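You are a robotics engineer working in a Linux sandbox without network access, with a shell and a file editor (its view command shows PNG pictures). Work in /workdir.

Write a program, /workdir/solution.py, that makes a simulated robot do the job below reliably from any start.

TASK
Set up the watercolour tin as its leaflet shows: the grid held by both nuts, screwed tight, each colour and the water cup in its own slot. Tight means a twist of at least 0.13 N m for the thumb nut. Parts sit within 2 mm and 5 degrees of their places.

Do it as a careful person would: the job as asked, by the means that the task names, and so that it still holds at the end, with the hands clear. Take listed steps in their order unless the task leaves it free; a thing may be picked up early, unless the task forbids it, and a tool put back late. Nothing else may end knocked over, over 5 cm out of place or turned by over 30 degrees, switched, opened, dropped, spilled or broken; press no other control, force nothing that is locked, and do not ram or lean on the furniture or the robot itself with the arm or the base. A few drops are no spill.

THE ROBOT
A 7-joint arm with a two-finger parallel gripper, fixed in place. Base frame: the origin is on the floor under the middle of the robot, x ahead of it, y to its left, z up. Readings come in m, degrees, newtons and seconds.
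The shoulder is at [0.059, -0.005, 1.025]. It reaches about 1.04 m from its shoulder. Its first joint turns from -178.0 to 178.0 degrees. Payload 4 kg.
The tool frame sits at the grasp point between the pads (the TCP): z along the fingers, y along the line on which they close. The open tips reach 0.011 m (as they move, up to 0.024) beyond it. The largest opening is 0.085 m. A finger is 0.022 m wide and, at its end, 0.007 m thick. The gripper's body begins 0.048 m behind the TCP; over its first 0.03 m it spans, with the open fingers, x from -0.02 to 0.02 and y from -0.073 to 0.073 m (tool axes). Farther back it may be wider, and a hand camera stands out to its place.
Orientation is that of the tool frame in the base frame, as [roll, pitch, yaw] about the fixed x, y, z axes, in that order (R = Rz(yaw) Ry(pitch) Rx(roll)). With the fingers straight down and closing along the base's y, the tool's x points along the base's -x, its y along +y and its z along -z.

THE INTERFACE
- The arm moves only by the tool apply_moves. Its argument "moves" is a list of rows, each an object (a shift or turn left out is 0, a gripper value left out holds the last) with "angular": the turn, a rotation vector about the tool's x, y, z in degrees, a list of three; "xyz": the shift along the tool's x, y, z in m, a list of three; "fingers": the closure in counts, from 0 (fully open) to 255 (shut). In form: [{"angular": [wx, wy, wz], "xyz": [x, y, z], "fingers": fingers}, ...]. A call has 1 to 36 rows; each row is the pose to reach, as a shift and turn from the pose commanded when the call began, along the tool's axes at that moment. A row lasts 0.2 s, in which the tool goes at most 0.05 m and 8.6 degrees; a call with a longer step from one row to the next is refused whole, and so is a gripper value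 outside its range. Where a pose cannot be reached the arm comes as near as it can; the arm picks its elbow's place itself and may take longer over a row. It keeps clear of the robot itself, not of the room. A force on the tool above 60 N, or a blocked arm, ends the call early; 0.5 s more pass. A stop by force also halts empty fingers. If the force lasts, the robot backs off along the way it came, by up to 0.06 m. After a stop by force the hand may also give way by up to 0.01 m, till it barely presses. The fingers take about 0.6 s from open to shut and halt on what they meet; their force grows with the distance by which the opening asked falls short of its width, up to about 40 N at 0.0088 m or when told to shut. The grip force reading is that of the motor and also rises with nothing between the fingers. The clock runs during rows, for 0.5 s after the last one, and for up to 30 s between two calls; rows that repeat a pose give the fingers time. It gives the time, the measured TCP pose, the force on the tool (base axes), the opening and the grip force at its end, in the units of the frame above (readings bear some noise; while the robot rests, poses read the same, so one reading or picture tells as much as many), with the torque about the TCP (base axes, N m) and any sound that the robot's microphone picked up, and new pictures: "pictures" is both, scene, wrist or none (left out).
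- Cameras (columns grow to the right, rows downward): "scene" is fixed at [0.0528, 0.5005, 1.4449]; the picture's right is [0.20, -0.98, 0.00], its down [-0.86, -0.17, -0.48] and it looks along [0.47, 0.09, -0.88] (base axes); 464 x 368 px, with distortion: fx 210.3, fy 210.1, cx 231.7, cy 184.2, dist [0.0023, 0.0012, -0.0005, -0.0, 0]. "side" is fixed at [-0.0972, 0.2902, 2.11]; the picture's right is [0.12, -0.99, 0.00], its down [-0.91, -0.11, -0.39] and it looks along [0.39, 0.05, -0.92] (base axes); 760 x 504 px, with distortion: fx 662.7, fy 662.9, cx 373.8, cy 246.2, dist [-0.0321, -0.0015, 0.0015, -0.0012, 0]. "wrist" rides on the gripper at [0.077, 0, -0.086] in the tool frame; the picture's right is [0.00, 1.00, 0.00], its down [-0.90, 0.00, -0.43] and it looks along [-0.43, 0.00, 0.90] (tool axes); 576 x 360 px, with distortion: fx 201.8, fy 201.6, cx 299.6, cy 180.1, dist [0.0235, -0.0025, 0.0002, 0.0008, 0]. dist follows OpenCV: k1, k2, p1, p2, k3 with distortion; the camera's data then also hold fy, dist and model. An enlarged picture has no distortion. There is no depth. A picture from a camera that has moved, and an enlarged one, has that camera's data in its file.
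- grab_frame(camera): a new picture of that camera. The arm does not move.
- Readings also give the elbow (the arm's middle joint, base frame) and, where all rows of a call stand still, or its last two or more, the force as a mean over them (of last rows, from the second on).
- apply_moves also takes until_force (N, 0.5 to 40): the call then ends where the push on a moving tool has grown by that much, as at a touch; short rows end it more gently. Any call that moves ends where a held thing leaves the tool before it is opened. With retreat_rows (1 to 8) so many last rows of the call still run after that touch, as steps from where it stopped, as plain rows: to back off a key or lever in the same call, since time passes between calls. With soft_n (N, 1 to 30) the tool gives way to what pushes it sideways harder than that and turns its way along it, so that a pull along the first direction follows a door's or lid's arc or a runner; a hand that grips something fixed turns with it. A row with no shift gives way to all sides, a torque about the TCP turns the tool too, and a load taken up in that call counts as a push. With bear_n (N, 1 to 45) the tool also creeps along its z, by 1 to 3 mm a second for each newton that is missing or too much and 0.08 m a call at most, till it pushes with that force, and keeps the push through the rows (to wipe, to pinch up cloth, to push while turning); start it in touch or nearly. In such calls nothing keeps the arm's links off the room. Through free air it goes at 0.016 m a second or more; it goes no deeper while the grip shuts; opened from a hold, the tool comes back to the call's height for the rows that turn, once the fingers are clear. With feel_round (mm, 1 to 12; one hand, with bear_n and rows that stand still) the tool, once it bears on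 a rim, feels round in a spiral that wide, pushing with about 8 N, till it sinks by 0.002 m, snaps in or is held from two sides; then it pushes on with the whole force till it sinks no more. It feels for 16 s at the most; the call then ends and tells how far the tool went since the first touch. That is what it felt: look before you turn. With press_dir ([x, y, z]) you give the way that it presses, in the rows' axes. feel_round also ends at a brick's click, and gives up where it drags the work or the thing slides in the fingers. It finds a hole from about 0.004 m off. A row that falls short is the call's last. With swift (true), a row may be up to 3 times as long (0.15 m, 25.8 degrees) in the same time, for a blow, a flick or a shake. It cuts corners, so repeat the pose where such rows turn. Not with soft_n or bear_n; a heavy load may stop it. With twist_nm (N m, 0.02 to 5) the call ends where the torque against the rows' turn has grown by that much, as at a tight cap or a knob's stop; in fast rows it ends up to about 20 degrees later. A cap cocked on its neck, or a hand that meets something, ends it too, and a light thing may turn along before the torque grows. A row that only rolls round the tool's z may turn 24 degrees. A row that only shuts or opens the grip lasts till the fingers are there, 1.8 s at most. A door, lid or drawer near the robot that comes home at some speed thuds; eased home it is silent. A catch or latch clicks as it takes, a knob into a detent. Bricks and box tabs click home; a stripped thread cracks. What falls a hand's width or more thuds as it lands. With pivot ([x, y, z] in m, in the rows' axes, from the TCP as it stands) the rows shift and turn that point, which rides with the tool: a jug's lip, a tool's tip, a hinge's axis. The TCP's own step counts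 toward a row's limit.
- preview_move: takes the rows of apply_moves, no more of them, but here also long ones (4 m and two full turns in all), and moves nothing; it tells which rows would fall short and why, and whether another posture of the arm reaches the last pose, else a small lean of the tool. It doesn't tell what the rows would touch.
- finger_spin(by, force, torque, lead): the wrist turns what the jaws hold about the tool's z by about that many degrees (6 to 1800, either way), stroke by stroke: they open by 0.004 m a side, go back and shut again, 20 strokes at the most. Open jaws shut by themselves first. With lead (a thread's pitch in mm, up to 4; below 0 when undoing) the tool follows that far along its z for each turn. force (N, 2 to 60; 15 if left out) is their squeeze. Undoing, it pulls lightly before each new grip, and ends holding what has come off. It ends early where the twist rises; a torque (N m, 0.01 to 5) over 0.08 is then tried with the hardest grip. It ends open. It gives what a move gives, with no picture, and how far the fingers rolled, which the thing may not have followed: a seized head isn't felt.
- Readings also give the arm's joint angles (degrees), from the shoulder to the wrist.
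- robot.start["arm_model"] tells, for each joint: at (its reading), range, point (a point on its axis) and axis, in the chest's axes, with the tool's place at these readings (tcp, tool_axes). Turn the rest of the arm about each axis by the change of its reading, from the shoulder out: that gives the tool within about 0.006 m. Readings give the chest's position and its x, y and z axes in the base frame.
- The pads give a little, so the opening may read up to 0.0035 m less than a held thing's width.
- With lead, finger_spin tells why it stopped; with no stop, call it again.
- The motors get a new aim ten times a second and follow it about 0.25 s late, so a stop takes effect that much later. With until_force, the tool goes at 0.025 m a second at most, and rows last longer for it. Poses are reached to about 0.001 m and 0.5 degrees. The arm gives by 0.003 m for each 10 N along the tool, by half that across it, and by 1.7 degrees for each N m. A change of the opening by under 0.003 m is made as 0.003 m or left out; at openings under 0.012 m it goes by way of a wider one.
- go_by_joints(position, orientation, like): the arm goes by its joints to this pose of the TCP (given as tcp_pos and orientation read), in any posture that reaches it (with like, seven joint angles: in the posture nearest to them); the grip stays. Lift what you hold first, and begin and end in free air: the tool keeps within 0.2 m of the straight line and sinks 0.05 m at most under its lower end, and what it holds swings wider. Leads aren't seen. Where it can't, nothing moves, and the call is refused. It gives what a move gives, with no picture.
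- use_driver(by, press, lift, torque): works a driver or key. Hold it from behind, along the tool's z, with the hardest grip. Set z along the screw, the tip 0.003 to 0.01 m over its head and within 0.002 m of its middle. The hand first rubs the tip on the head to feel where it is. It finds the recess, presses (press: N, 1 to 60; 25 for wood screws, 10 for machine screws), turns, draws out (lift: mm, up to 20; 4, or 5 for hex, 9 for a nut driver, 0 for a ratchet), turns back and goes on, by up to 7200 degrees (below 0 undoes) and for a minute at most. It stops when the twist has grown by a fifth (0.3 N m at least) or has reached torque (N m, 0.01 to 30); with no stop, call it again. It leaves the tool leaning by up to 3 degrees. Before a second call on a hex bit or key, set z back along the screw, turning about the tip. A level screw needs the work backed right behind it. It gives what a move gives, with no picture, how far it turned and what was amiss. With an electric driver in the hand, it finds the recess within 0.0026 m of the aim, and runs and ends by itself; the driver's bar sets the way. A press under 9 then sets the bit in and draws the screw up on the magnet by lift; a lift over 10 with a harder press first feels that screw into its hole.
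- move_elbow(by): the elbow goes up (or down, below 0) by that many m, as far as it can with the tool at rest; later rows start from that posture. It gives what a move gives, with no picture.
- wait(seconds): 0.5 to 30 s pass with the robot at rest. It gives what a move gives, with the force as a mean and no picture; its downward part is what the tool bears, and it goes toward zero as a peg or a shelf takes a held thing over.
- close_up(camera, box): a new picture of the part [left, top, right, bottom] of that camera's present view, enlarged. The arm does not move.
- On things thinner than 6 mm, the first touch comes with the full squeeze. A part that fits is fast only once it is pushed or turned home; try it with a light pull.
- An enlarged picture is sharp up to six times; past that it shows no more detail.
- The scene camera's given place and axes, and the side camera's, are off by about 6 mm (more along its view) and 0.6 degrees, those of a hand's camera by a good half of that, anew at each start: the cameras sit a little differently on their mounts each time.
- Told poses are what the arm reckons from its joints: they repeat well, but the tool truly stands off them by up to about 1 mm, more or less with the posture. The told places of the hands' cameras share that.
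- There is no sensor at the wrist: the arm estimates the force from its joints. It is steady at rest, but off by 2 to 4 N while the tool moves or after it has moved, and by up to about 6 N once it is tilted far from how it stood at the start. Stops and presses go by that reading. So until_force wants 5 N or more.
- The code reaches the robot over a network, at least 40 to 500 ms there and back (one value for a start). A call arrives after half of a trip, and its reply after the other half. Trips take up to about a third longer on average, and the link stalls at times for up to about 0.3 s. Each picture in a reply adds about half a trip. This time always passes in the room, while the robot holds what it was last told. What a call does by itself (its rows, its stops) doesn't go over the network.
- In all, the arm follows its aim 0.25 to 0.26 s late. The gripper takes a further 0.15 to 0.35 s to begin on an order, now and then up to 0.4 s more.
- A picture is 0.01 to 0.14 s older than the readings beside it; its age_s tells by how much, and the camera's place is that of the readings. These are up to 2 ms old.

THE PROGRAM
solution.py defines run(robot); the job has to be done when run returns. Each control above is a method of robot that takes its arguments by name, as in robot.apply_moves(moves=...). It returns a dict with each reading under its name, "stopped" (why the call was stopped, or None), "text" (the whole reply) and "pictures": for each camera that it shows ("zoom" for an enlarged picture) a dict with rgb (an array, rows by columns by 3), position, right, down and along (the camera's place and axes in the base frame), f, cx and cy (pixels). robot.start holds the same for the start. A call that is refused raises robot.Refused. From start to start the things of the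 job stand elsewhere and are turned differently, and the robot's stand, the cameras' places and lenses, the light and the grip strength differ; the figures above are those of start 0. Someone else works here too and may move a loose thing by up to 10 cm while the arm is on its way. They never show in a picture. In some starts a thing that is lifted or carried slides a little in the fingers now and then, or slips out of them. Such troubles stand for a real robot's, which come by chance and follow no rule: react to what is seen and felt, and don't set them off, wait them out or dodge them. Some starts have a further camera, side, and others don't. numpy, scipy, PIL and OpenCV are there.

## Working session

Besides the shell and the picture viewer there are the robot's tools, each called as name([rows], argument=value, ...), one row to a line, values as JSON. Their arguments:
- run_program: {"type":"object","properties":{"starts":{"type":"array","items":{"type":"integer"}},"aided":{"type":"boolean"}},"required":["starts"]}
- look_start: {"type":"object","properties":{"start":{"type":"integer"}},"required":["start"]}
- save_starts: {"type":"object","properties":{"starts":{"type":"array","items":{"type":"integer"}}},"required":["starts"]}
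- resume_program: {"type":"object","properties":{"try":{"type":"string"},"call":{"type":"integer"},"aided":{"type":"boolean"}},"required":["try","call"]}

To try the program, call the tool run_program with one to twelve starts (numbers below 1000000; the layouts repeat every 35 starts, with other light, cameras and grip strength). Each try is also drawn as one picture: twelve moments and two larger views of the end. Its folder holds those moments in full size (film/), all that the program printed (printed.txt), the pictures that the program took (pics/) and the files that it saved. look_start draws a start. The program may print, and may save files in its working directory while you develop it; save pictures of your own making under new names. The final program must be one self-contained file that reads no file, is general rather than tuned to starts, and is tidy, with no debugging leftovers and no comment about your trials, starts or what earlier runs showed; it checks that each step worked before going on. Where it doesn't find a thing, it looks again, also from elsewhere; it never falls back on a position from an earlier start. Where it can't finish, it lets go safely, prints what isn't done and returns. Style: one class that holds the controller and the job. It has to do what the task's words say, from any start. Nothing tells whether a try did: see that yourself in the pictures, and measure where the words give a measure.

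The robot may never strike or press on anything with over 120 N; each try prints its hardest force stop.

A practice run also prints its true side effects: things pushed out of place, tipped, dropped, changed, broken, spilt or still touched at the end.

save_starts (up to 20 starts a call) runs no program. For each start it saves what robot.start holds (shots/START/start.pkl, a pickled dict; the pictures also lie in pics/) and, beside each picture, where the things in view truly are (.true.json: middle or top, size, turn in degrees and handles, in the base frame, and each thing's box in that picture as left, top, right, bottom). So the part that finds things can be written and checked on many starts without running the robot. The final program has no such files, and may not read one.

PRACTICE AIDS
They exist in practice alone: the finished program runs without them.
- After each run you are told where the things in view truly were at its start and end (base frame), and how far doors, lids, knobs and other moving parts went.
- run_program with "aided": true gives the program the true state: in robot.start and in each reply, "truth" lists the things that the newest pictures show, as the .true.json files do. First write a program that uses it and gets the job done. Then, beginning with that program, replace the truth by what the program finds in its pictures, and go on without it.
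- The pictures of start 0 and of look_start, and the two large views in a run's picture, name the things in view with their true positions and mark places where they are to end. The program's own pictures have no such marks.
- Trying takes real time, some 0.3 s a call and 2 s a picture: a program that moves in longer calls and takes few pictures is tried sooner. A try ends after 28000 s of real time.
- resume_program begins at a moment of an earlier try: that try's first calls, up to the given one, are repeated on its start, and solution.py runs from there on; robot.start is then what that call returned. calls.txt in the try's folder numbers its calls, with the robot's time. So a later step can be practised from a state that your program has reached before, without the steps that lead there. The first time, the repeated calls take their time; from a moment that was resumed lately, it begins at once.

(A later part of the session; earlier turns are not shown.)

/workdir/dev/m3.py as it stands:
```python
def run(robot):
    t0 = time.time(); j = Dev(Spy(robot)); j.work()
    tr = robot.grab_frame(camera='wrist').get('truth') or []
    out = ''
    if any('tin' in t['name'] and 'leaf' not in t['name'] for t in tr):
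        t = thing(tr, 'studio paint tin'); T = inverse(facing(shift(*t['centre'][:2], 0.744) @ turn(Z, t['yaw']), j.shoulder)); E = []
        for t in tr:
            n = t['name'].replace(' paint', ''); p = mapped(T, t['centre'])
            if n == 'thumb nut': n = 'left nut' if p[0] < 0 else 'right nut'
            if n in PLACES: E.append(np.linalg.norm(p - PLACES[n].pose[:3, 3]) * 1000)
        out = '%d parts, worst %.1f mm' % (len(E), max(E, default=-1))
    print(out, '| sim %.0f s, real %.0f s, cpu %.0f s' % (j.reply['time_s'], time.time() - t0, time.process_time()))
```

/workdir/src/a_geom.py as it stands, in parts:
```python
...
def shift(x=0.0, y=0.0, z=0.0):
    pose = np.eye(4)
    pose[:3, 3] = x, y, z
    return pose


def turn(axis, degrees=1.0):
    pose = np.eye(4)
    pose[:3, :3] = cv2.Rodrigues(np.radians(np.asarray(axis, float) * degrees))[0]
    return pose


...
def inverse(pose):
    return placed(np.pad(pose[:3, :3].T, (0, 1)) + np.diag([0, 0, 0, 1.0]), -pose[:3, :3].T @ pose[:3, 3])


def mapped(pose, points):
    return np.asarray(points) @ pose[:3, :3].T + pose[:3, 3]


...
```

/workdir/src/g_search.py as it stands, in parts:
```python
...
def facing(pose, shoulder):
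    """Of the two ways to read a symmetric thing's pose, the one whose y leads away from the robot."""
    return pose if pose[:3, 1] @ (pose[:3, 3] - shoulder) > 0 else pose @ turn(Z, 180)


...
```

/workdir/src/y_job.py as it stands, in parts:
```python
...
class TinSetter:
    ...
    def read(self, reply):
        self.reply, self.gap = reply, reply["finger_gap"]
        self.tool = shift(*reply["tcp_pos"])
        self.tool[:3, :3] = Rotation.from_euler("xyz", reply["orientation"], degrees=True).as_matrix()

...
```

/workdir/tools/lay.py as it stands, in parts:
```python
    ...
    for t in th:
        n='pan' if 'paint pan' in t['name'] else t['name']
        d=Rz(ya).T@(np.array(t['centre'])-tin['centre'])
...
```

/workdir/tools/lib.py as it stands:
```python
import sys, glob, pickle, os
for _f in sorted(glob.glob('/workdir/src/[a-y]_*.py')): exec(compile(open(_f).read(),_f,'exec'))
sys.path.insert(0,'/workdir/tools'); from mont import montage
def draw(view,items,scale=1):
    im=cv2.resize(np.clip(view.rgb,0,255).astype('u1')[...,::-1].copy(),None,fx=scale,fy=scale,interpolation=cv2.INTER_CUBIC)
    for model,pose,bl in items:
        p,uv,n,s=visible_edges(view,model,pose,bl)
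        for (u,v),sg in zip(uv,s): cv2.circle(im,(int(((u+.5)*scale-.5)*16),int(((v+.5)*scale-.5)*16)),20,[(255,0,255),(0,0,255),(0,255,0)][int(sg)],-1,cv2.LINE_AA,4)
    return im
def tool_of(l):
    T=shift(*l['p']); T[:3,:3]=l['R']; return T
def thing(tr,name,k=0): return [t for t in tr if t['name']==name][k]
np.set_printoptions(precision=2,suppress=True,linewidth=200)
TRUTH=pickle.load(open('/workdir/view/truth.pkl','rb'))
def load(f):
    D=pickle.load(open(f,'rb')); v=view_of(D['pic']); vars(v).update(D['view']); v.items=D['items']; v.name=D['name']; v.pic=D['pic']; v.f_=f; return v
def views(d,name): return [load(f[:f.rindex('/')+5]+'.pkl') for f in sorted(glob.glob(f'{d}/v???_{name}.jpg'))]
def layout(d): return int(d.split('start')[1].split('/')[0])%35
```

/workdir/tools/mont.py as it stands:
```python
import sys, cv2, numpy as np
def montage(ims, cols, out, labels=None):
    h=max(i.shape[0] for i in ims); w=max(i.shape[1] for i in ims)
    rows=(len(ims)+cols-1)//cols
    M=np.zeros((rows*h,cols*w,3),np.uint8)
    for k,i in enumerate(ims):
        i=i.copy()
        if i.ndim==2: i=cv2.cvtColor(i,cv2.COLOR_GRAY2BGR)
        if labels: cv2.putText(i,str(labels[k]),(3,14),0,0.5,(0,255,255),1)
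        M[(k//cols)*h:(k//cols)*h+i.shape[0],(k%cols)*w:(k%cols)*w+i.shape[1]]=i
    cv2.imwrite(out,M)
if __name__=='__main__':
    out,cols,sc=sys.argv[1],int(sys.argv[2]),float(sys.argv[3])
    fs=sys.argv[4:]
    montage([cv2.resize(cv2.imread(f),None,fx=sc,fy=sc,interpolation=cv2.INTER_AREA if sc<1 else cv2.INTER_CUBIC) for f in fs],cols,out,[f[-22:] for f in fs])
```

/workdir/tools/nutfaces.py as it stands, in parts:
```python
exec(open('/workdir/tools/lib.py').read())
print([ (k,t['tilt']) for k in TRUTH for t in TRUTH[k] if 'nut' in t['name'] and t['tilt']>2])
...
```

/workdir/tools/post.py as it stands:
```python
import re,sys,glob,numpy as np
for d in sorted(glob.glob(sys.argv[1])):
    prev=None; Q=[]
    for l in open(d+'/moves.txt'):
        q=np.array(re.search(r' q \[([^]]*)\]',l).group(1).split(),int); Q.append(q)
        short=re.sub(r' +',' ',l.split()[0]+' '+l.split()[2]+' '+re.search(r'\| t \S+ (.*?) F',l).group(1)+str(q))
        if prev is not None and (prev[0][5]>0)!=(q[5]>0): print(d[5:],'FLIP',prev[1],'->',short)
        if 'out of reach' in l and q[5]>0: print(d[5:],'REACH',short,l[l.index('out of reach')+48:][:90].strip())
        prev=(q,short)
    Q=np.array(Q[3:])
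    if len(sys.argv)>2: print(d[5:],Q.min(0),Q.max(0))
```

```bash
cd /workdir && (python3 tools/post.py 'runs/017_start*'; python3 tools/post.py 'runs/020_start*') | cut -c1-220
```

```text
017_start13 FLIP 337 5 [0.0623, 0.5532, 0.8169] [179.9, 24.7, -121.5][ 88 40 -16 105 61 30 88] -> 338 23 [0.1357, 0.5831, 0.8068] [169.8, -53.2, 94.2][101 51 24 128 10 -51 -16]
017_start13 FLIP 343 5 [0.1333, 0.5407, 0.803] [179.9, -54.9, 82.4][ 97 52 20 136 8 -62 -18] -> 344 18 [0.1422, 0.5998, 0.8438] [-179.8, -0.1, 171.9][ 63 59 -46 65 40 72 66]
017_start17 FLIP 6 25 [0.417, 0.3195, 0.856] [180.0, 0.1, -35.0][ 56 36 22 96 -16 51 -62] -> 8 15 [0.434, 0.3452, 0.8502] [179.8, -29.9, 45.5][ 39 29 -4 122 4 -1 0]
017_start17 FLIP 12 3 [0.4341, 0.3453, 0.8503] [179.8, -29.9, 45.5][ 39 29 -4 122 4 -1 0] -> 14 10 [0.3705, 0.2779, 1.0952] [-180.0, -17.9, 45.1][ 30 2 -11 98 -1 62 4]
017_start17 FLIP 197 5 [0.3036, 0.539, 0.837] [-179.8, 5.0, 66.2][ 57 54 -20 62 16 71 -9] -> 198 10 [0.2777, 0.4814, 0.8153] [-179.9, -45.0, 66.1][ 78 41 17 133 14 -40 -18]
017_start17 FLIP 203 5 [0.2916, 0.5162, 0.8225] [179.6, -55.0, 66.4][ 73 47 10 132 5 -54 -9] -> 204 14 [0.2674, 0.5015, 0.8138] [-179.5, 25.2, 68.2][66 65 -5 46 4 95 -1]
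017_start2 FLIP 174 5 [0.6111, 0.2089, 0.8286] [179.7, 15.3, 21.6][20 62 -2 46 2 88 0] -> 175 13 [0.5916, 0.2016, 0.8059] [-179.9, -55.1, 21.0][ 22 50 2 132 2 -56 -2]
017_start2 FLIP 179 5 [0.5505, 0.1859, 0.8026] [-180.0, -55.2, 21.1][ 22 51 2 139 2 -66 -2] -> 180 18 [0.6066, 0.2078, 0.835] [179.9, -0.3, -68.9][ 35 50 28 73 -24 63 -73]
017_start20 FLIP 6 25 [0.3813, 0.3547, 0.8547] [-179.6, -0.1, -30.5][ 60 35 19 97 -14 50 -66] -> 8 15 [0.3966, 0.3788, 0.8468] [179.9, -29.8, 49.5][ 47 29 -1 123 9 -2 -7]
017_start20 FLIP 12 3 [0.3967, 0.3788, 0.8468] [179.9, -29.8, 49.4][ 47 29 -1 123 9 -2 -7] -> 14 10 [0.3362, 0.3085, 1.0932] [179.9, -18.3, 49.5][ 36 1 -12 99 0 61 2]
017_start20 FLIP 149 5 [0.7522, 0.134, 0.8252] [-164.5, -14.4, 3.0][ 0 56 -11 62 -9 48 6] -> 150 8 [0.5813, 0.2544, 0.8097] [-179.9, -30.5, 26.0][ 25 40 0 111 -3 -1 4]
017_start20 FLIP 154 5 [0.5563, 0.2414, 0.8211] [179.8, -30.8, 26.2][ 26 36 0 116 -4 -3 4] -> 155 7 [0.5921, 0.2594, 0.8358] [-180.0, 0.1, 26.1][28 49 3 70 -3 61 2]
017_start20 FLIP 280 5 [0.6304, 0.2276, 0.828] [179.3, 15.1, 21.9][24 67 6 35 -4 93 2] -> 281 13 [0.6107, 0.2192, 0.8053] [-179.7, -55.0, 21.4][ 17 50 -6 127 -2 -52 6]
017_start20 FLIP 285 5 [0.5687, 0.2029, 0.8021] [179.6, -54.7, 22.5][ 17 51 -6 135 -2 -60 6] -> 286 18 [0.625, 0.2246, 0.836] [-180.0, -0.1, 112.1][ 10 54 -25 65 22 65 77]
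017_start4 FLIP 399 5 [-0.0477, 0.5961, 0.817] [-179.5, 25.1, -144.1][ 98 53 -27 79 56 61 69] -> 400 22 [0.0692, 0.5831, 0.8061] [179.9, -55.1, 89.7][118 58 42 130 19 -60 -41]
017_start4 FLIP 404 5 [0.0691, 0.5373, 0.8062] [-179.8, -54.9, 89.5][119 58 43 138 18 -68 -39] -> 405 18 [0.0693, 0.5976, 0.8452] [179.9, -0.1, -0.3][ 79 51 -21 67 18 64 -101]
017_start8 FLIP 90 3 [0.3299, 0.528, 0.8028] [-179.8, 0.0, 44.4][ 59 52 -7 72 6 57 -23] -> 92 11 [0.1244, 0.4529, 0.795] [179.9, -55.1, 54.0][138 61 41 142 -24 -42 -48]
017_start8 FLIP 92 11 [0.1244, 0.4529, 0.795] [179.9, -55.1, 54.0][138 61 41 142 -24 -42 -48] -> 94 14 [0.1783, 0.5318, 0.8185] [179.8, 25.2, 54.9][ 87 67 42 49 -39 100 -1]
017_start8 FLIP 94 14 [0.1783, 0.5318, 0.8185] [179.8, 25.2, 54.9][ 87 67 42 49 -39 100 -1] -> 96 13 [0.1286, 0.4602, 0.8071] [-179.9, -45.2, 55.8][ 98 42 -4 138 -47 -46 3]
017_start8 FLIP 101 5 [0.1491, 0.4919, 0.8181] [179.6, -44.8, 55.4][ 96 40 0 132 -48 -39 10] -> 102 15 [0.1845, 0.5702, 0.813] [179.9, 24.7, 122.0][ 99 70 47 44 -25 93 53]
017_start8 FLIP 176 5 [0.5972, 0.1351, 0.8285] [179.2, 25.2, 14.9][14 66 -1 40 2 99 0] -> 177 14 [0.5695, 0.1281, 0.8055] [-180.0, -55.1, 15.0][ 14 50 2 139 3 -65 -1]
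017_start8 FLIP 181 5 [0.5314, 0.1182, 0.7997] [179.8, -54.5, 14.8][-16 64 -40 145 -13 -78 38] -> 182 18 [0.5846, 0.1316, 0.8369] [179.8, 0.0, 104.6][ 23 43 16 84 -14 54 101]
017_start8 FLIP 327 5 [0.7582, 0.2618, 0.8274] [161.6, -23.7, -2.2][ 46 72 50 41 -21 66 -29] -> 328 9 [0.6248, 0.1785, 0.8111] [-179.7, -38.5, 17.5][ 9 42 -11 116 -20 -16 23]
017_start8 FLIP 332 5 [0.5916, 0.1664, 0.8187] [179.8, -38.3, 17.9][ 9 39 -11 122 -17 -19 20] -> 333 8 [0.6402, 0.1823, 0.8366] [-179.8, -0.2, 18.3][21 51 8 66 -7 63 6]
020_start16 FLIP 6 25 [0.4558, 0.2848, 0.8518] [-179.9, 0.1, -35.0][ 52 37 25 95 -19 52 -54] -> 8 15 [0.472, 0.3095, 0.8458] [-179.9, -29.9, 45.4][ 24 31 -12 120 -4 0 16]
020_start16 FLIP 12 3 [0.4721, 0.3095, 0.846] [-179.9, -29.9, 45.3][ 24 31 -12 120 -4 0 16] -> 14 10 [0.4071, 0.2426, 1.0924] [179.7, -18.2, 45.1][ 22 3 -11 98 -3 62 14]
020_start16 FLIP 163 5 [0.4752, 0.1159, 0.8187] [-179.9, 24.8, 122.0][ 25 37 -12 112 48 45 49] -> 164 22 [0.6432, -0.0175, 0.805] [179.8, -55.1, -0.8][ 28 58 43 130 20 -60 -42]
020_start16 FLIP 168 5 [0.5964, -0.0157, 0.7996] [-179.6, -54.9, -1.7][ 29 60 43 138 18 -69 -40] -> 169 18 [0.6573, -0.0178, 0.835] [-179.7, -0.4, -91.4][ -10 51 -18 69 16 62 -100]
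020_start16 FLIP 199 5 [0.669, -0.0186, 0.8268] [179.9, 15.0, -1.1][ -8 68 -25 37 22 93 -8] -> 200 13 [0.6411, -0.0179, 0.8054] [180.0, -54.9, -1.4][ 13 51 21 130 10 -55 -20]
020_start16 FLIP 204 5 [0.5963, -0.0158, 0.8013] [180.0, -55.4, -1.4][ 13 53 20 138 8 -65 -18] -> 205 18 [0.6567, -0.019, 0.8341] [-180.0, -0.1, 88.6][-22 59 -47 68 41 70 65]
020_start21 FLIP 6 25 [0.2772, 0.3936, 0.8552] [-179.8, 0.2, -34.9][ 74 32 20 103 -15 47 -82] -> 8 15 [0.2948, 0.4182, 0.8487] [179.8, -30.0, 45.6][ 86 28 24 127 18 -2 -40]
020_start21 FLIP 12 3 [0.2948, 0.4183, 0.8489] [179.8, -30.0, 45.5][ 86 28 24 127 18 -1 -40] -> 14 10 [0.2306, 0.3526, 1.0939] [179.9, -18.3, 45.1][ 80 -1 10 102 9 63 -28]
020_start21 FLIP 299 5 [-0.1082, 0.5898, 0.8163] [-179.8, 25.3, -127.4][102 52 -28 83 59 54 75] -> 300 23 [-0.0008, 0.5838, 0.807] [179.7, -55.0, 96.1][124 57 40 129 18 -58 -39]
020_start24 FLIP 6 25 [0.3872, 0.2855, 0.8567] [-179.7, -0.1, -34.8][ 54 31 19 106 -14 46 -63] -> 8 15 [0.4051, 0.3108, 0.8502] [-180.0, -29.9, 44.9][ 37 26 -4 130 7 -5 -3]
020_start24 FLIP 12 3 [0.4051, 0.3107, 0.8501] [-180.0, -29.8, 44.9][ 37 26 -4 130 7 -5 -3] -> 14 10 [0.3404, 0.2442, 1.0947] [-179.8, -17.9, 45.0][ 22 -4 -16 104 -4 62 8]
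020_start28 FLIP 6 25 [0.4511, 0.2872, 0.8592] [179.9, -0.3, -34.6][ 52 37 25 95 -18 53 -55] -> 8 15 [0.4695, 0.3091, 0.8527] [-179.9, -30.2, 45.4][ 24 30 -12 121 -4 0 16]
020_start28 FLIP 12 3 [0.4695, 0.3091, 0.8527] [-179.9, -30.2, 45.4][ 24 30 -12 121 -4 0 16] -> 14 10 [0.4044, 0.244, 1.0989] [-179.8, -17.8, 44.9][24 3 -8 97 -4 63 14]
020_start28 REACH 140 5 [0.1345, 0.4769, 0.7984] [-180.0, -54.5, 81.6][ 33 106 -86 145 158 101 -85] row 4 (row 4: joint 4 at its end (1 is at the shoulder); short by 0.008 m and 0.0 degrees)
020_start28 FLIP 334 5 [0.6389, 0.1445, 0.8295] [-179.8, 23.9, 14.5][ 12 76 -12 16 11 111 -2] -> 335 12 [0.5565, 0.1222, 0.8145] [-179.9, -45.0, 14.6][ 20 40 9 136 9 -42 -9]
020_start28 FLIP 335 12 [0.5565, 0.1222, 0.8145] [-179.9, -45.0, 14.6][ 20 40 9 136 9 -42 -9] -> 337 8 [0.6065, 0.129, 0.8364] [-173.7, -5.3, 15.8][ 0 44 -17 84 7 48 0]
020_start28 FLIP 337 8 [0.6065, 0.129, 0.8364] [-173.7, -5.3, 15.8][ 0 44 -17 84 7 48 0] -> 339 8 [0.5567, 0.1194, 0.8168] [-171.4, -44.5, 6.3][ 6 40 -4 136 6 -40 -5]
020_start28 FLIP 339 8 [0.5567, 0.1194, 0.8168] [-171.4, -44.5, 6.3][ 6 40 -4 136 6 -40 -5] -> 341 8 [0.6053, 0.1351, 0.8347] [179.9, -5.0, 14.2][10 43 -6 85 6 48 -4]
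020_start28 FLIP 341 8 [0.6053, 0.1351, 0.8347] [179.9, -5.0, 14.2][10 43 -6 85 6 48 -4] -> 343 8 [0.5551, 0.1273, 0.8176] [165.9, -43.8, 28.1][ 35 41 21 137 4 -41 -6]
020_start28 FLIP 343 8 [0.5551, 0.1273, 0.8176] [165.9, -43.8, 28.1][ 35 41 21 137 4 -41 -6] -> 345 8 [0.6046, 0.1376, 0.8354] [178.7, -5.3, 13.7][12 43 -5 85 7 47 -6]
020_start28 FLIP 345 8 [0.6046, 0.1376, 0.8354] [178.7, -5.3, 13.7][12 43 -5 85 7 47 -6] -> 347 8 [0.5546, 0.1233, 0.8157] [177.8, -44.9, 16.4][ 22 40 10 136 6 -41 -8]
020_start28 FLIP 347 8 [0.5546, 0.1233, 0.8157] [177.8, -44.9, 16.4][ 22 40 10 136 6 -41 -8] -> 349 8 [0.6056, 0.1303, 0.836] [-175.0, -5.0, 15.3][ 1 44 -16 84 7 48 -1]
020_start28 FLIP 349 8 [0.6056, 0.1303, 0.836] [-175.0, -5.0, 15.3][ 1 44 -16 84 7 48 -1] -> 351 8 [0.5565, 0.1192, 0.8164] [-170.2, -44.5, 5.1][ 4 40 -6 136 6 -41 -5]
020_start28 FLIP 351 8 [0.5565, 0.1192, 0.8164] [-170.2, -44.5, 5.1][ 4 40 -6 136 6 -41 -5] -> 353 8 [0.6052, 0.1346, 0.8356] [-179.5, -5.3, 14.1][ 9 43 -7 85 6 47 -4]
020_start28 FLIP 353 8 [0.6052, 0.1346, 0.8356] [-179.5, -5.3, 14.1][ 9 43 -7 85 6 47 -4] -> 355 8 [0.5563, 0.1207, 0.8158] [-174.2, -44.8, 8.8][ 10 40 -2 136 6 -41 -5]
020_start28 FLIP 355 8 [0.5563, 0.1207, 0.8158] [-174.2, -44.8, 8.8][ 10 40 -2 136 6 -41 -5] -> 357 8 [0.6072, 0.127, 0.8359] [-172.5, -4.8, 15.9][ -2 45 -18 83 6 49 2]
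020_start28 FLIP 357 8 [0.6072, 0.127, 0.8359] [-172.5, -4.8, 15.9][ -2 45 -18 83 6 49 2] -> 359 8 [0.5548, 0.1229, 0.8154] [-179.2, -45.0, 13.6][ 14 40 1 136 3 -41 -2]
020_start28 FLIP 359 8 [0.5548, 0.1229, 0.8154] [-179.2, -45.0, 13.6][ 14 40 1 136 3 -41 -2] -> 361 8 [0.6035, 0.1398, 0.8347] [175.6, -5.0, 13.3][21 43 6 85 0 48 -3]
020_start28 FLIP 361 8 [0.6035, 0.1398, 0.8347] [175.6, -5.0, 13.3][21 43 6 85 0 48 -3] -> 363 8 [0.5552, 0.1277, 0.8174] [166.2, -44.2, 27.8][ 32 41 18 137 2 -41 -3]
020_start28 FLIP 363 8 [0.5552, 0.1277, 0.8174] [166.2, -44.2, 27.8][ 32 41 18 137 2 -41 -3] -> 365 12 [0.4006, 0.243, 1.0994] [179.8, -18.0, 44.8][41 2 8 98 -4 63 14]
020_start43 FLIP 99 5 [0.1647, 0.5131, 0.8197] [179.7, 25.2, 54.9][ 80 60 16 56 -19 90 -10] -> 100 14 [0.1452, 0.5819, 0.8059] [-179.7, -55.2, 81.4][ 69 52 -17 128 -7 -54 16]
020_start43 FLIP 104 5 [0.1386, 0.5378, 0.8019] [179.6, -54.7, 82.4][ 69 52 -17 135 -6 -61 16] -> 105 10 [0.1463, 0.5987, 0.8298] [-180.0, 0.2, 75.0][86 51 10 67 -9 62 -1]
020_start43 FLIP 127 5 [0.1542, 0.6031, 0.8268] [-179.3, 25.0, 19.2][ 74 64 10 44 -28 89 -45] -> 128 16 [0.1446, 0.5798, 0.8075] [179.9, -55.1, 82.3][ 64 53 -23 128 -9 -54 23]
020_start43 FLIP 132 5 [0.1382, 0.535, 0.8044] [-179.8, -54.6, 81.7][ 64 53 -23 136 -9 -62 21] -> 133 12 [0.1506, 0.6185, 0.8304] [180.0, 15.1, 81.8][84 69 10 29 -9 97 3]
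020_start43 FLIP 138 5 [0.1518, 0.5991, 0.8279] [179.8, 15.1, 80.5][84 65 10 39 -8 91 3] -> 139 13 [0.1449, 0.5806, 0.8056] [-179.8, -54.7, 82.0][ 74 50 -9 128 -3 -52 8]
020_start43 FLIP 143 5 [0.1381, 0.5366, 0.8019] [179.5, -55.0, 82.5][ 74 51 -9 136 -3 -62 8] -> 144 10 [0.1476, 0.5989, 0.8292] [-179.8, 0.1, 74.8][84 51 6 67 -6 62 -3]
020_start43 FLIP 267 5 [0.6772, 0.3637, 0.8224] [179.6, -15.0, 33.7][28 57 -6 58 6 50 0] -> 268 10 [0.5743, 0.1313, 0.8111] [179.7, -29.2, 14.9][ 15 36 1 119 7 -4 -6]
020_start43 FLIP 272 5 [0.5494, 0.1234, 0.8285] [-179.8, -29.4, 14.7][ 13 32 0 124 7 -5 -6] -> 273 10 [0.6158, 0.1405, 0.8266] [179.7, 24.8, 14.6][ 13 70 -4 32 4 103 -1]
020_start43 FLIP 278 5 [0.599, 0.1371, 0.8282] [-179.9, 25.3, 14.8][ 13 67 -4 39 4 100 -1] -> 279 14 [0.569, 0.1284, 0.805] [180.0, -55.3, 14.9][ 17 51 5 140 3 -66 -4]
020_start43 FLIP 283 5 [0.5351, 0.1199, 0.7941] [179.6, -54.9, 15.1][ 8 55 -8 145 -2 -75 7] -> 284 18 [0.5838, 0.1337, 0.8369] [-179.7, -0.1, -75.2][ 35 47 37 85 -31 59 -66]
020_start43 FLIP 401 5 [0.7598, 0.2623, 0.8233] [161.7, -23.8, -2.3][ 43 70 39 41 -9 64 -34] -> 402 9 [0.6277, 0.1787, 0.809] [-179.6, -38.6, 17.9][ 14 42 -3 115 -3 -16 5]
020_start43 FLIP 406 5 [0.5941, 0.1694, 0.8171] [-179.7, -38.6, 17.9][ 14 38 -4 122 -3 -19 5] -> 407 8 [0.6391, 0.1837, 0.8356] [-180.0, 0.1, 17.9][19 51 4 66 -3 63 3]
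020_start52 FLIP 7 3 [0.4166, 0.3162, 0.8635] [180.0, -0.5, -34.7][ 54 34 20 96 -14 51 -64] -> 9 15 [0.4349, 0.3423, 0.8568] [-179.6, -30.0, 44.9][ 37 28 -5 122 6 0 -2]
020_start52 FLIP 13 3 [0.435, 0.3423, 0.857] [-179.6, -30.0, 44.9][ 37 28 -5 122 6 0 -2] -> 15 10 [0.3709, 0.2758, 1.1034] [-180.0, -18.0, 45.0][ 28 2 -13 97 -1 63 5]
020_start52 FLIP 141 5 [0.1816, 0.4311, 0.8264] [-180.0, 25.0, 52.0][ 63 51 -12 77 1 76 -21] -> 142 14 [0.2153, 0.507, 0.8054] [179.6, -55.0, 73.2][ 78 50 8 138 3 -64 -6]
020_start6 FLIP 6 25 [0.3841, 0.3592, 0.8565] [-180.0, 0.0, -35.1][ 60 36 19 95 -14 51 -70] -> 8 15 [0.4017, 0.3833, 0.8497] [-179.9, -30.0, 45.1][ 53 29 4 122 11 -1 -15]
020_start6 FLIP 12 3 [0.4018, 0.3832, 0.8494] [-179.9, -30.0, 45.1][ 53 29 4 122 11 -1 -15] -> 14 10 [0.3376, 0.3183, 1.0965] [179.9, -18.1, 44.9][44 2 -6 98 2 62 -6]
020_start63 FLIP 7 3 [0.4602, 0.2888, 0.8548] [180.0, 0.0, -34.6][ 51 38 24 94 -18 53 -55] -> 9 15 [0.4776, 0.3134, 0.8482] [180.0, -30.1, 44.9][ 25 31 -11 120 -4 0 16]
020_start63 FLIP 13 3 [0.4777, 0.3135, 0.8483] [180.0, -30.1, 44.9][ 25 31 -11 120 -4 0 16] -> 15 10 [0.4101, 0.2439, 1.0925] [179.7, -18.0, 45.3][ 22 4 -11 97 -4 62 14]
020_start63 REACH 109 5 [0.1355, 0.4771, 0.7958] [-179.6, -55.2, 81.6][ 39 80 -60 145 163 87 -118] row 4 (row 4: joint 4 at its end (1 is at the shoulder); short by 0.008 m and 0.0 degrees)
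020_start63 FLIP 329 5 [0.549, 0.181, 0.8274] [168.3, 14.6, 145.6][ 40 36 24 109 -24 21 146] -> 330 22 [0.5897, 0.1309, 0.8078] [179.9, -54.7, 14.8][-22 65 -49 134 -19 -67 49]
020_start78 FLIP 87 8 [0.6344, 0.2147, 1.0095] [-179.9, -14.8, 45.0][ 29 35 22 69 -22 68 40] -> 92 20 [0.1272, 0.4587, 0.8068] [179.7, -44.9, 54.1][ 82 46 -27 136 -58 -59 16]
020_start78 FLIP 97 5 [0.1477, 0.4912, 0.818] [-179.6, -45.2, 55.3][ 78 44 -26 132 -55 -53 22] -> 98 16 [0.1386, 0.6064, 0.8138] [179.9, 25.1, 127.4][96 73 27 29 -9 99 45]
020_start78 FLIP 210 6 [0.5683, 0.1397, 0.7758] [-180.0, -54.8, -31.1][ 81 73 58 116 6 1 -94] -> 211 4 [0.5682, 0.1398, 0.7707] [-180.0, -54.9, -31.2][ 81 74 58 116 6 0 -95]
020_start78 FLIP 212 3 [0.5681, 0.1394, 0.7698] [-180.0, -54.9, -31.2][ 81 74 58 116 6 0 -95] -> 213 5 [0.5295, 0.1631, 0.8009] [-180.0, -54.9, -31.2][ 88 70 60 119 5 6 -94]
020_start78 FLIP 387 5 [0.758, 0.2628, 0.8267] [161.5, -24.0, -2.1][ 44 70 41 42 -11 64 -33] -> 388 8 [0.6236, 0.1786, 0.8108] [179.9, -35.1, 17.4][ 16 40 -3 113 -11 -9 12]
020_start78 FLIP 392 5 [0.5933, 0.1686, 0.8205] [180.0, -35.6, 17.2][ 15 37 -4 119 -10 -12 11] -> 393 8 [0.6377, 0.1828, 0.8344] [-179.9, 0.3, 17.3][20 51 6 66 -5 63 3]
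020_start9 FLIP 137 5 [0.6005, 0.3749, 0.8195] [179.9, 24.7, 148.2][ 38 57 -17 65 44 62 79] -> 138 22 [0.5919, 0.2021, 0.809] [179.7, -55.2, 21.4][ 47 55 36 132 16 -60 -34]
020_start98 FLIP 6 25 [0.4556, 0.2846, 0.8488] [179.8, -0.2, -34.7][ 52 38 26 95 -19 52 -54] -> 8 15 [0.4722, 0.3099, 0.8433] [179.9, -30.1, 45.5][ 24 31 -12 121 -4 -1 16]
020_start98 FLIP 12 3 [0.4723, 0.3099, 0.8434] [179.9, -30.1, 45.4][ 24 31 -12 121 -4 -1 16] -> 14 10 [0.4075, 0.2423, 1.0882] [-180.0, -18.2, 45.2][ 21 3 -11 98 -4 61 14]
020_start98 REACH 176 5 [0.1344, 0.4779, 0.7983] [-179.7, -54.8, 81.0][ 39 81 -62 145 161 88 -118] row 4 (row 4: joint 4 at its end (1 is at the shoulder); short by 0.01 m and 0.0 degrees)'
020_start98 FLIP 397 5 [0.6255, 0.1403, 0.8374] [179.7, 13.3, 14.5][15 58 2 52 -1 84 1] -> 398 11 [0.5563, 0.1219, 0.8135] [-179.9, -45.3, 14.3][ 11 41 -2 136 0 -42 2]
020_start98 FLIP 405 5 [0.593, 0.1255, 0.8227] [-179.7, -55.0, 29.4][ -4 47 -5 132 28 -52 3] -> 406 14 [0.6181, 0.1392, 0.8184] [180.0, 24.8, 14.4][ 12 71 -9 31 7 103 -2]
```

```bash
cd /workdir && grep -n "teal\|search" runs/020_start18/log.txt | head -12 | cut -c1-120; grep -B2 -A1 "teal" runs/020_start24/log.txt | cut -c1-150 | head -24; python3 tools/mont.py view/m1.png 4 0.8 runs/020_start18/v005_map.jpg runs/020_start24/v005_map.jpg $(ls runs/020_start18/*_odd.jpg | sed -n '3,4p') $(ls runs/020_start24/*_odd.jpg | sed -n '3,4p')
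```

```text
3:17 46s search 5 v006
7:22 56s search 6 v010
12:28 68s search 4 v015
17:34 79s search 2 v020
19:37 85s search 1 v022
20:39 89s search 2 v023
37:67 155s search 4 v033
40:71 163s search 5 v036
45:77 174s search 4 v041
50:83 185s search 2 v046
52:86 191s search 1 v048
53:88 196s search 2 v049
274 822s placed blue pan score 0.96 [ 0.02  0.26  1.73  1.34  0.21 -0.25] v103
274 822s done blue pan
274 822s trouble !!! teal pan there is no way to grip the teal pan | None
276 825s map boards 2 [('tin', 0.82), ('grid', 0.41), ('leaflet', 0.61)] v104
--
299 858s sighting pan score 0.85 tilt 2 [449.79 310.66 754.89] [0.91 0.49 0.65] v120
300 858s sighting pan score 0.71 tilt 11 [427.01 333.58 756.87] [0.8  0.28 0.28] v121
300 858s trouble !!! teal pan the teal pan is nowhere to be seen | None
302 868s map boards 2 [('tin', 0.85), ('grid', 0.38), ('leaflet', 0.61)] v122
--
326 900s sighting pan score 0.87 tilt 4 [402.77 358.58 755.01] [0.9  0.54 0.25] v139
327 900s sighting pan score 0.88 tilt 4 [402.83 358.75 754.55] [0.89 0.53 0.24] v140
327 900s trouble !!! teal pan the teal pan is nowhere to be seen | None
329 911s map boards 2 [('tin', 0.83), ('grid', 0.39), ('leaflet', 0.6)] v141
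--
353 943s sighting pan score 0.81 tilt 10 [426.77 333.96 756.88] [0.74 0.26 0.25] v158
355 953s observe pan score 0.43 tilt 142 moved [-16.77  -7.33  -3.88] low 752.2 [1. 1. 1.] v159
355 953s trouble !!! teal pan the pan is not where it was | None
357 957s map boards 2 [('tin', 0.83), ('grid', 0.42), ('leaflet', 0.64)] v160
--
384 991s sighting pan score 0.85 tilt 4 [402.7  358.43 755.5 ] [0.93 0.55 0.25] v180
386 1004s observe pan score 0.41 tilt 155 moved [15.37 -0.93 -3.13] low 745.4 [1. 1. 1.] v181
386 1004s trouble !!! teal pan the pan is not where it was | None
388 1008s map boards 2 [('tin', 0.83), ('grid', 0.41), ('leaflet', 0.6)] v182
```

View /workdir/view/m1.png

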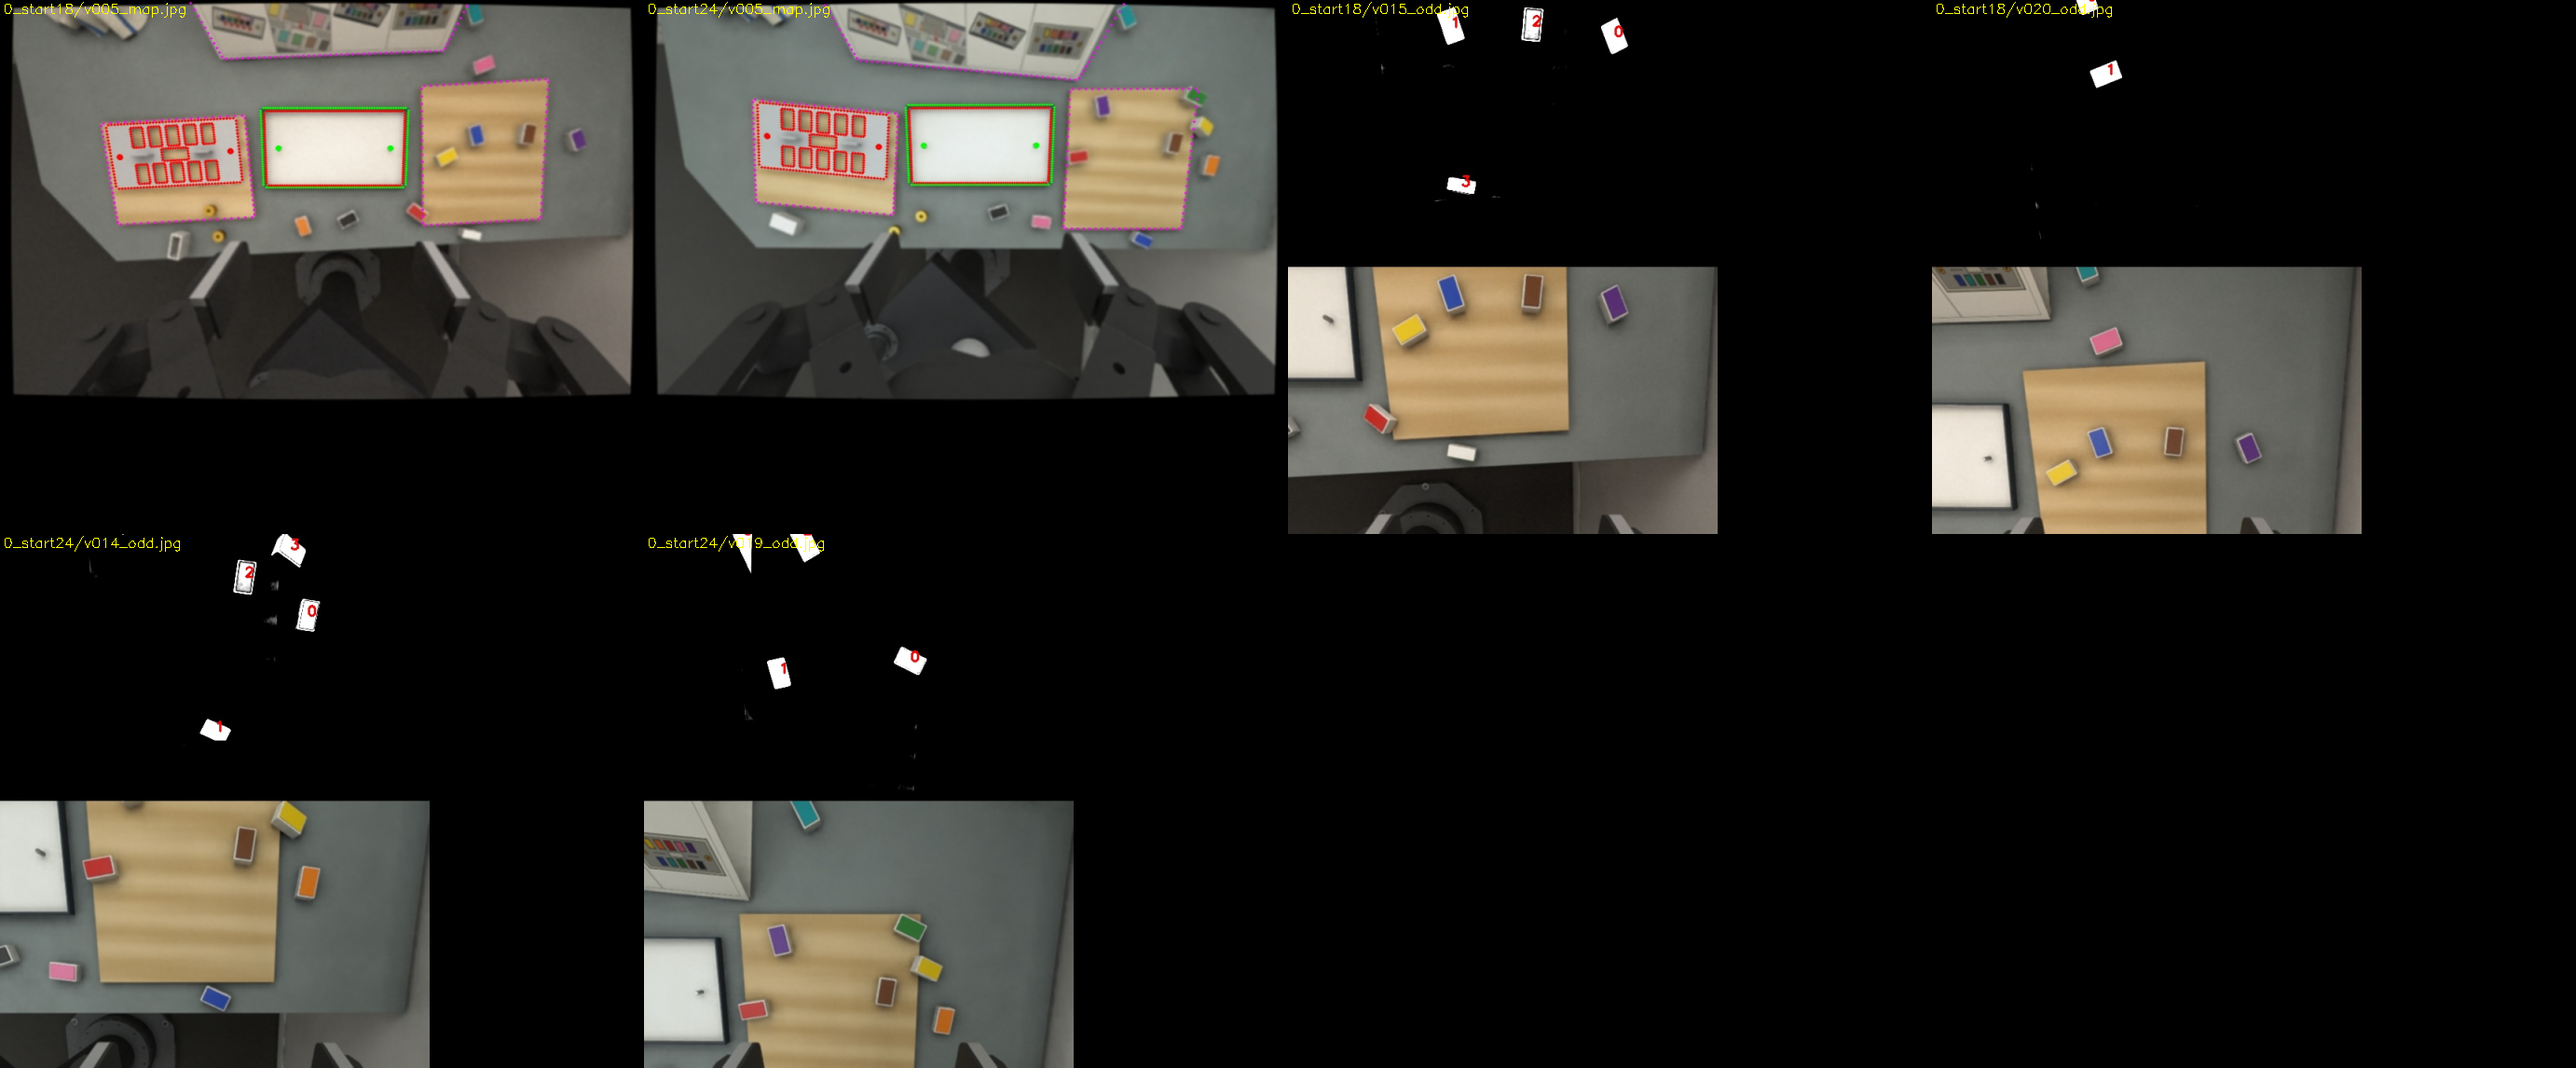

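```bash
cd /workdir && cat > tools/extent.py <<'E'
exec(open('/workdir/tools/lib.py').read())
im=np.full((700,1400,3),255,'u1'); px=lambda p:(int(700+p[0]*1000),int(450-p[1]*1000))
for k in TRUTH:
    t=thing(TRUTH[k],'studio paint tin'); T=facing(shift(*t['centre'])@turn(Z,t['yaw']),np.array([0.06,0,1]))
    for t in TRUTH[k]:
        p=mapped(inverse(T),t['centre']); n=t['name']
        if 'pan' in n and 'paint' in n: cv2.circle(im,px(p),3,(255,0,0),-1)
        elif 'nut' in n: cv2.circle(im,px(p),3,(0,160,200),-1)
        elif 'cup' in n: cv2.circle(im,px(p),3,(0,0,255),-1)
        elif 'leaflet' in n:
            P=inverse(T)@shift(*t['centre'])@turn(Z,t['yaw']); s=np.array(t['size'])/2
            cv2.polylines(im,[np.array([px(mapped(P,(a*s[0],b*s[1],0))) for a,b in ((1,1),(1,-1),(-1,-1),(-1,1))])],True,(0,160,0))
        if ('paint pan' in n) and p[1]>0.2: print(k,n,p[:2],end='; ')
    cv2.circle(im,px(mapped(inverse(T),(0.06,0,1))),3,(0,0,0),-1)
cv2.rectangle(im,px((-.14,.075)),px((.14,-.075)),(0,0,0))
for x in range(-6,7): cv2.putText(im,str(x/10),px((x/10,-0.24)),0,.4,(0,0,0))
for y in range(-2,5): cv2.putText(im,str(y/10),px((-.68,y/10)),0,.4,(0,0,0))
cv2.imwrite('view/m1.png',im)
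print([t for t in TRUTH[18] if 'leaflet' in t['name']][:1])
E
python3 tools/extent.py
```

```text
3 purple paint pan [0.25 0.23]; 11 yellow paint pan [0.44 0.2 ]; 15 blue paint pan [0.33 0.2 ]; 18 teal paint pan [0.25 0.24]; 24 teal paint pan [0.26 0.23]; 28 yellow paint pan [0.35 0.21]; 29 yellow paint pan [0.39 0.21]; 32 teal paint pan [0.31 0.21]; 34 blue paint pan [0.28 0.22]; []
```

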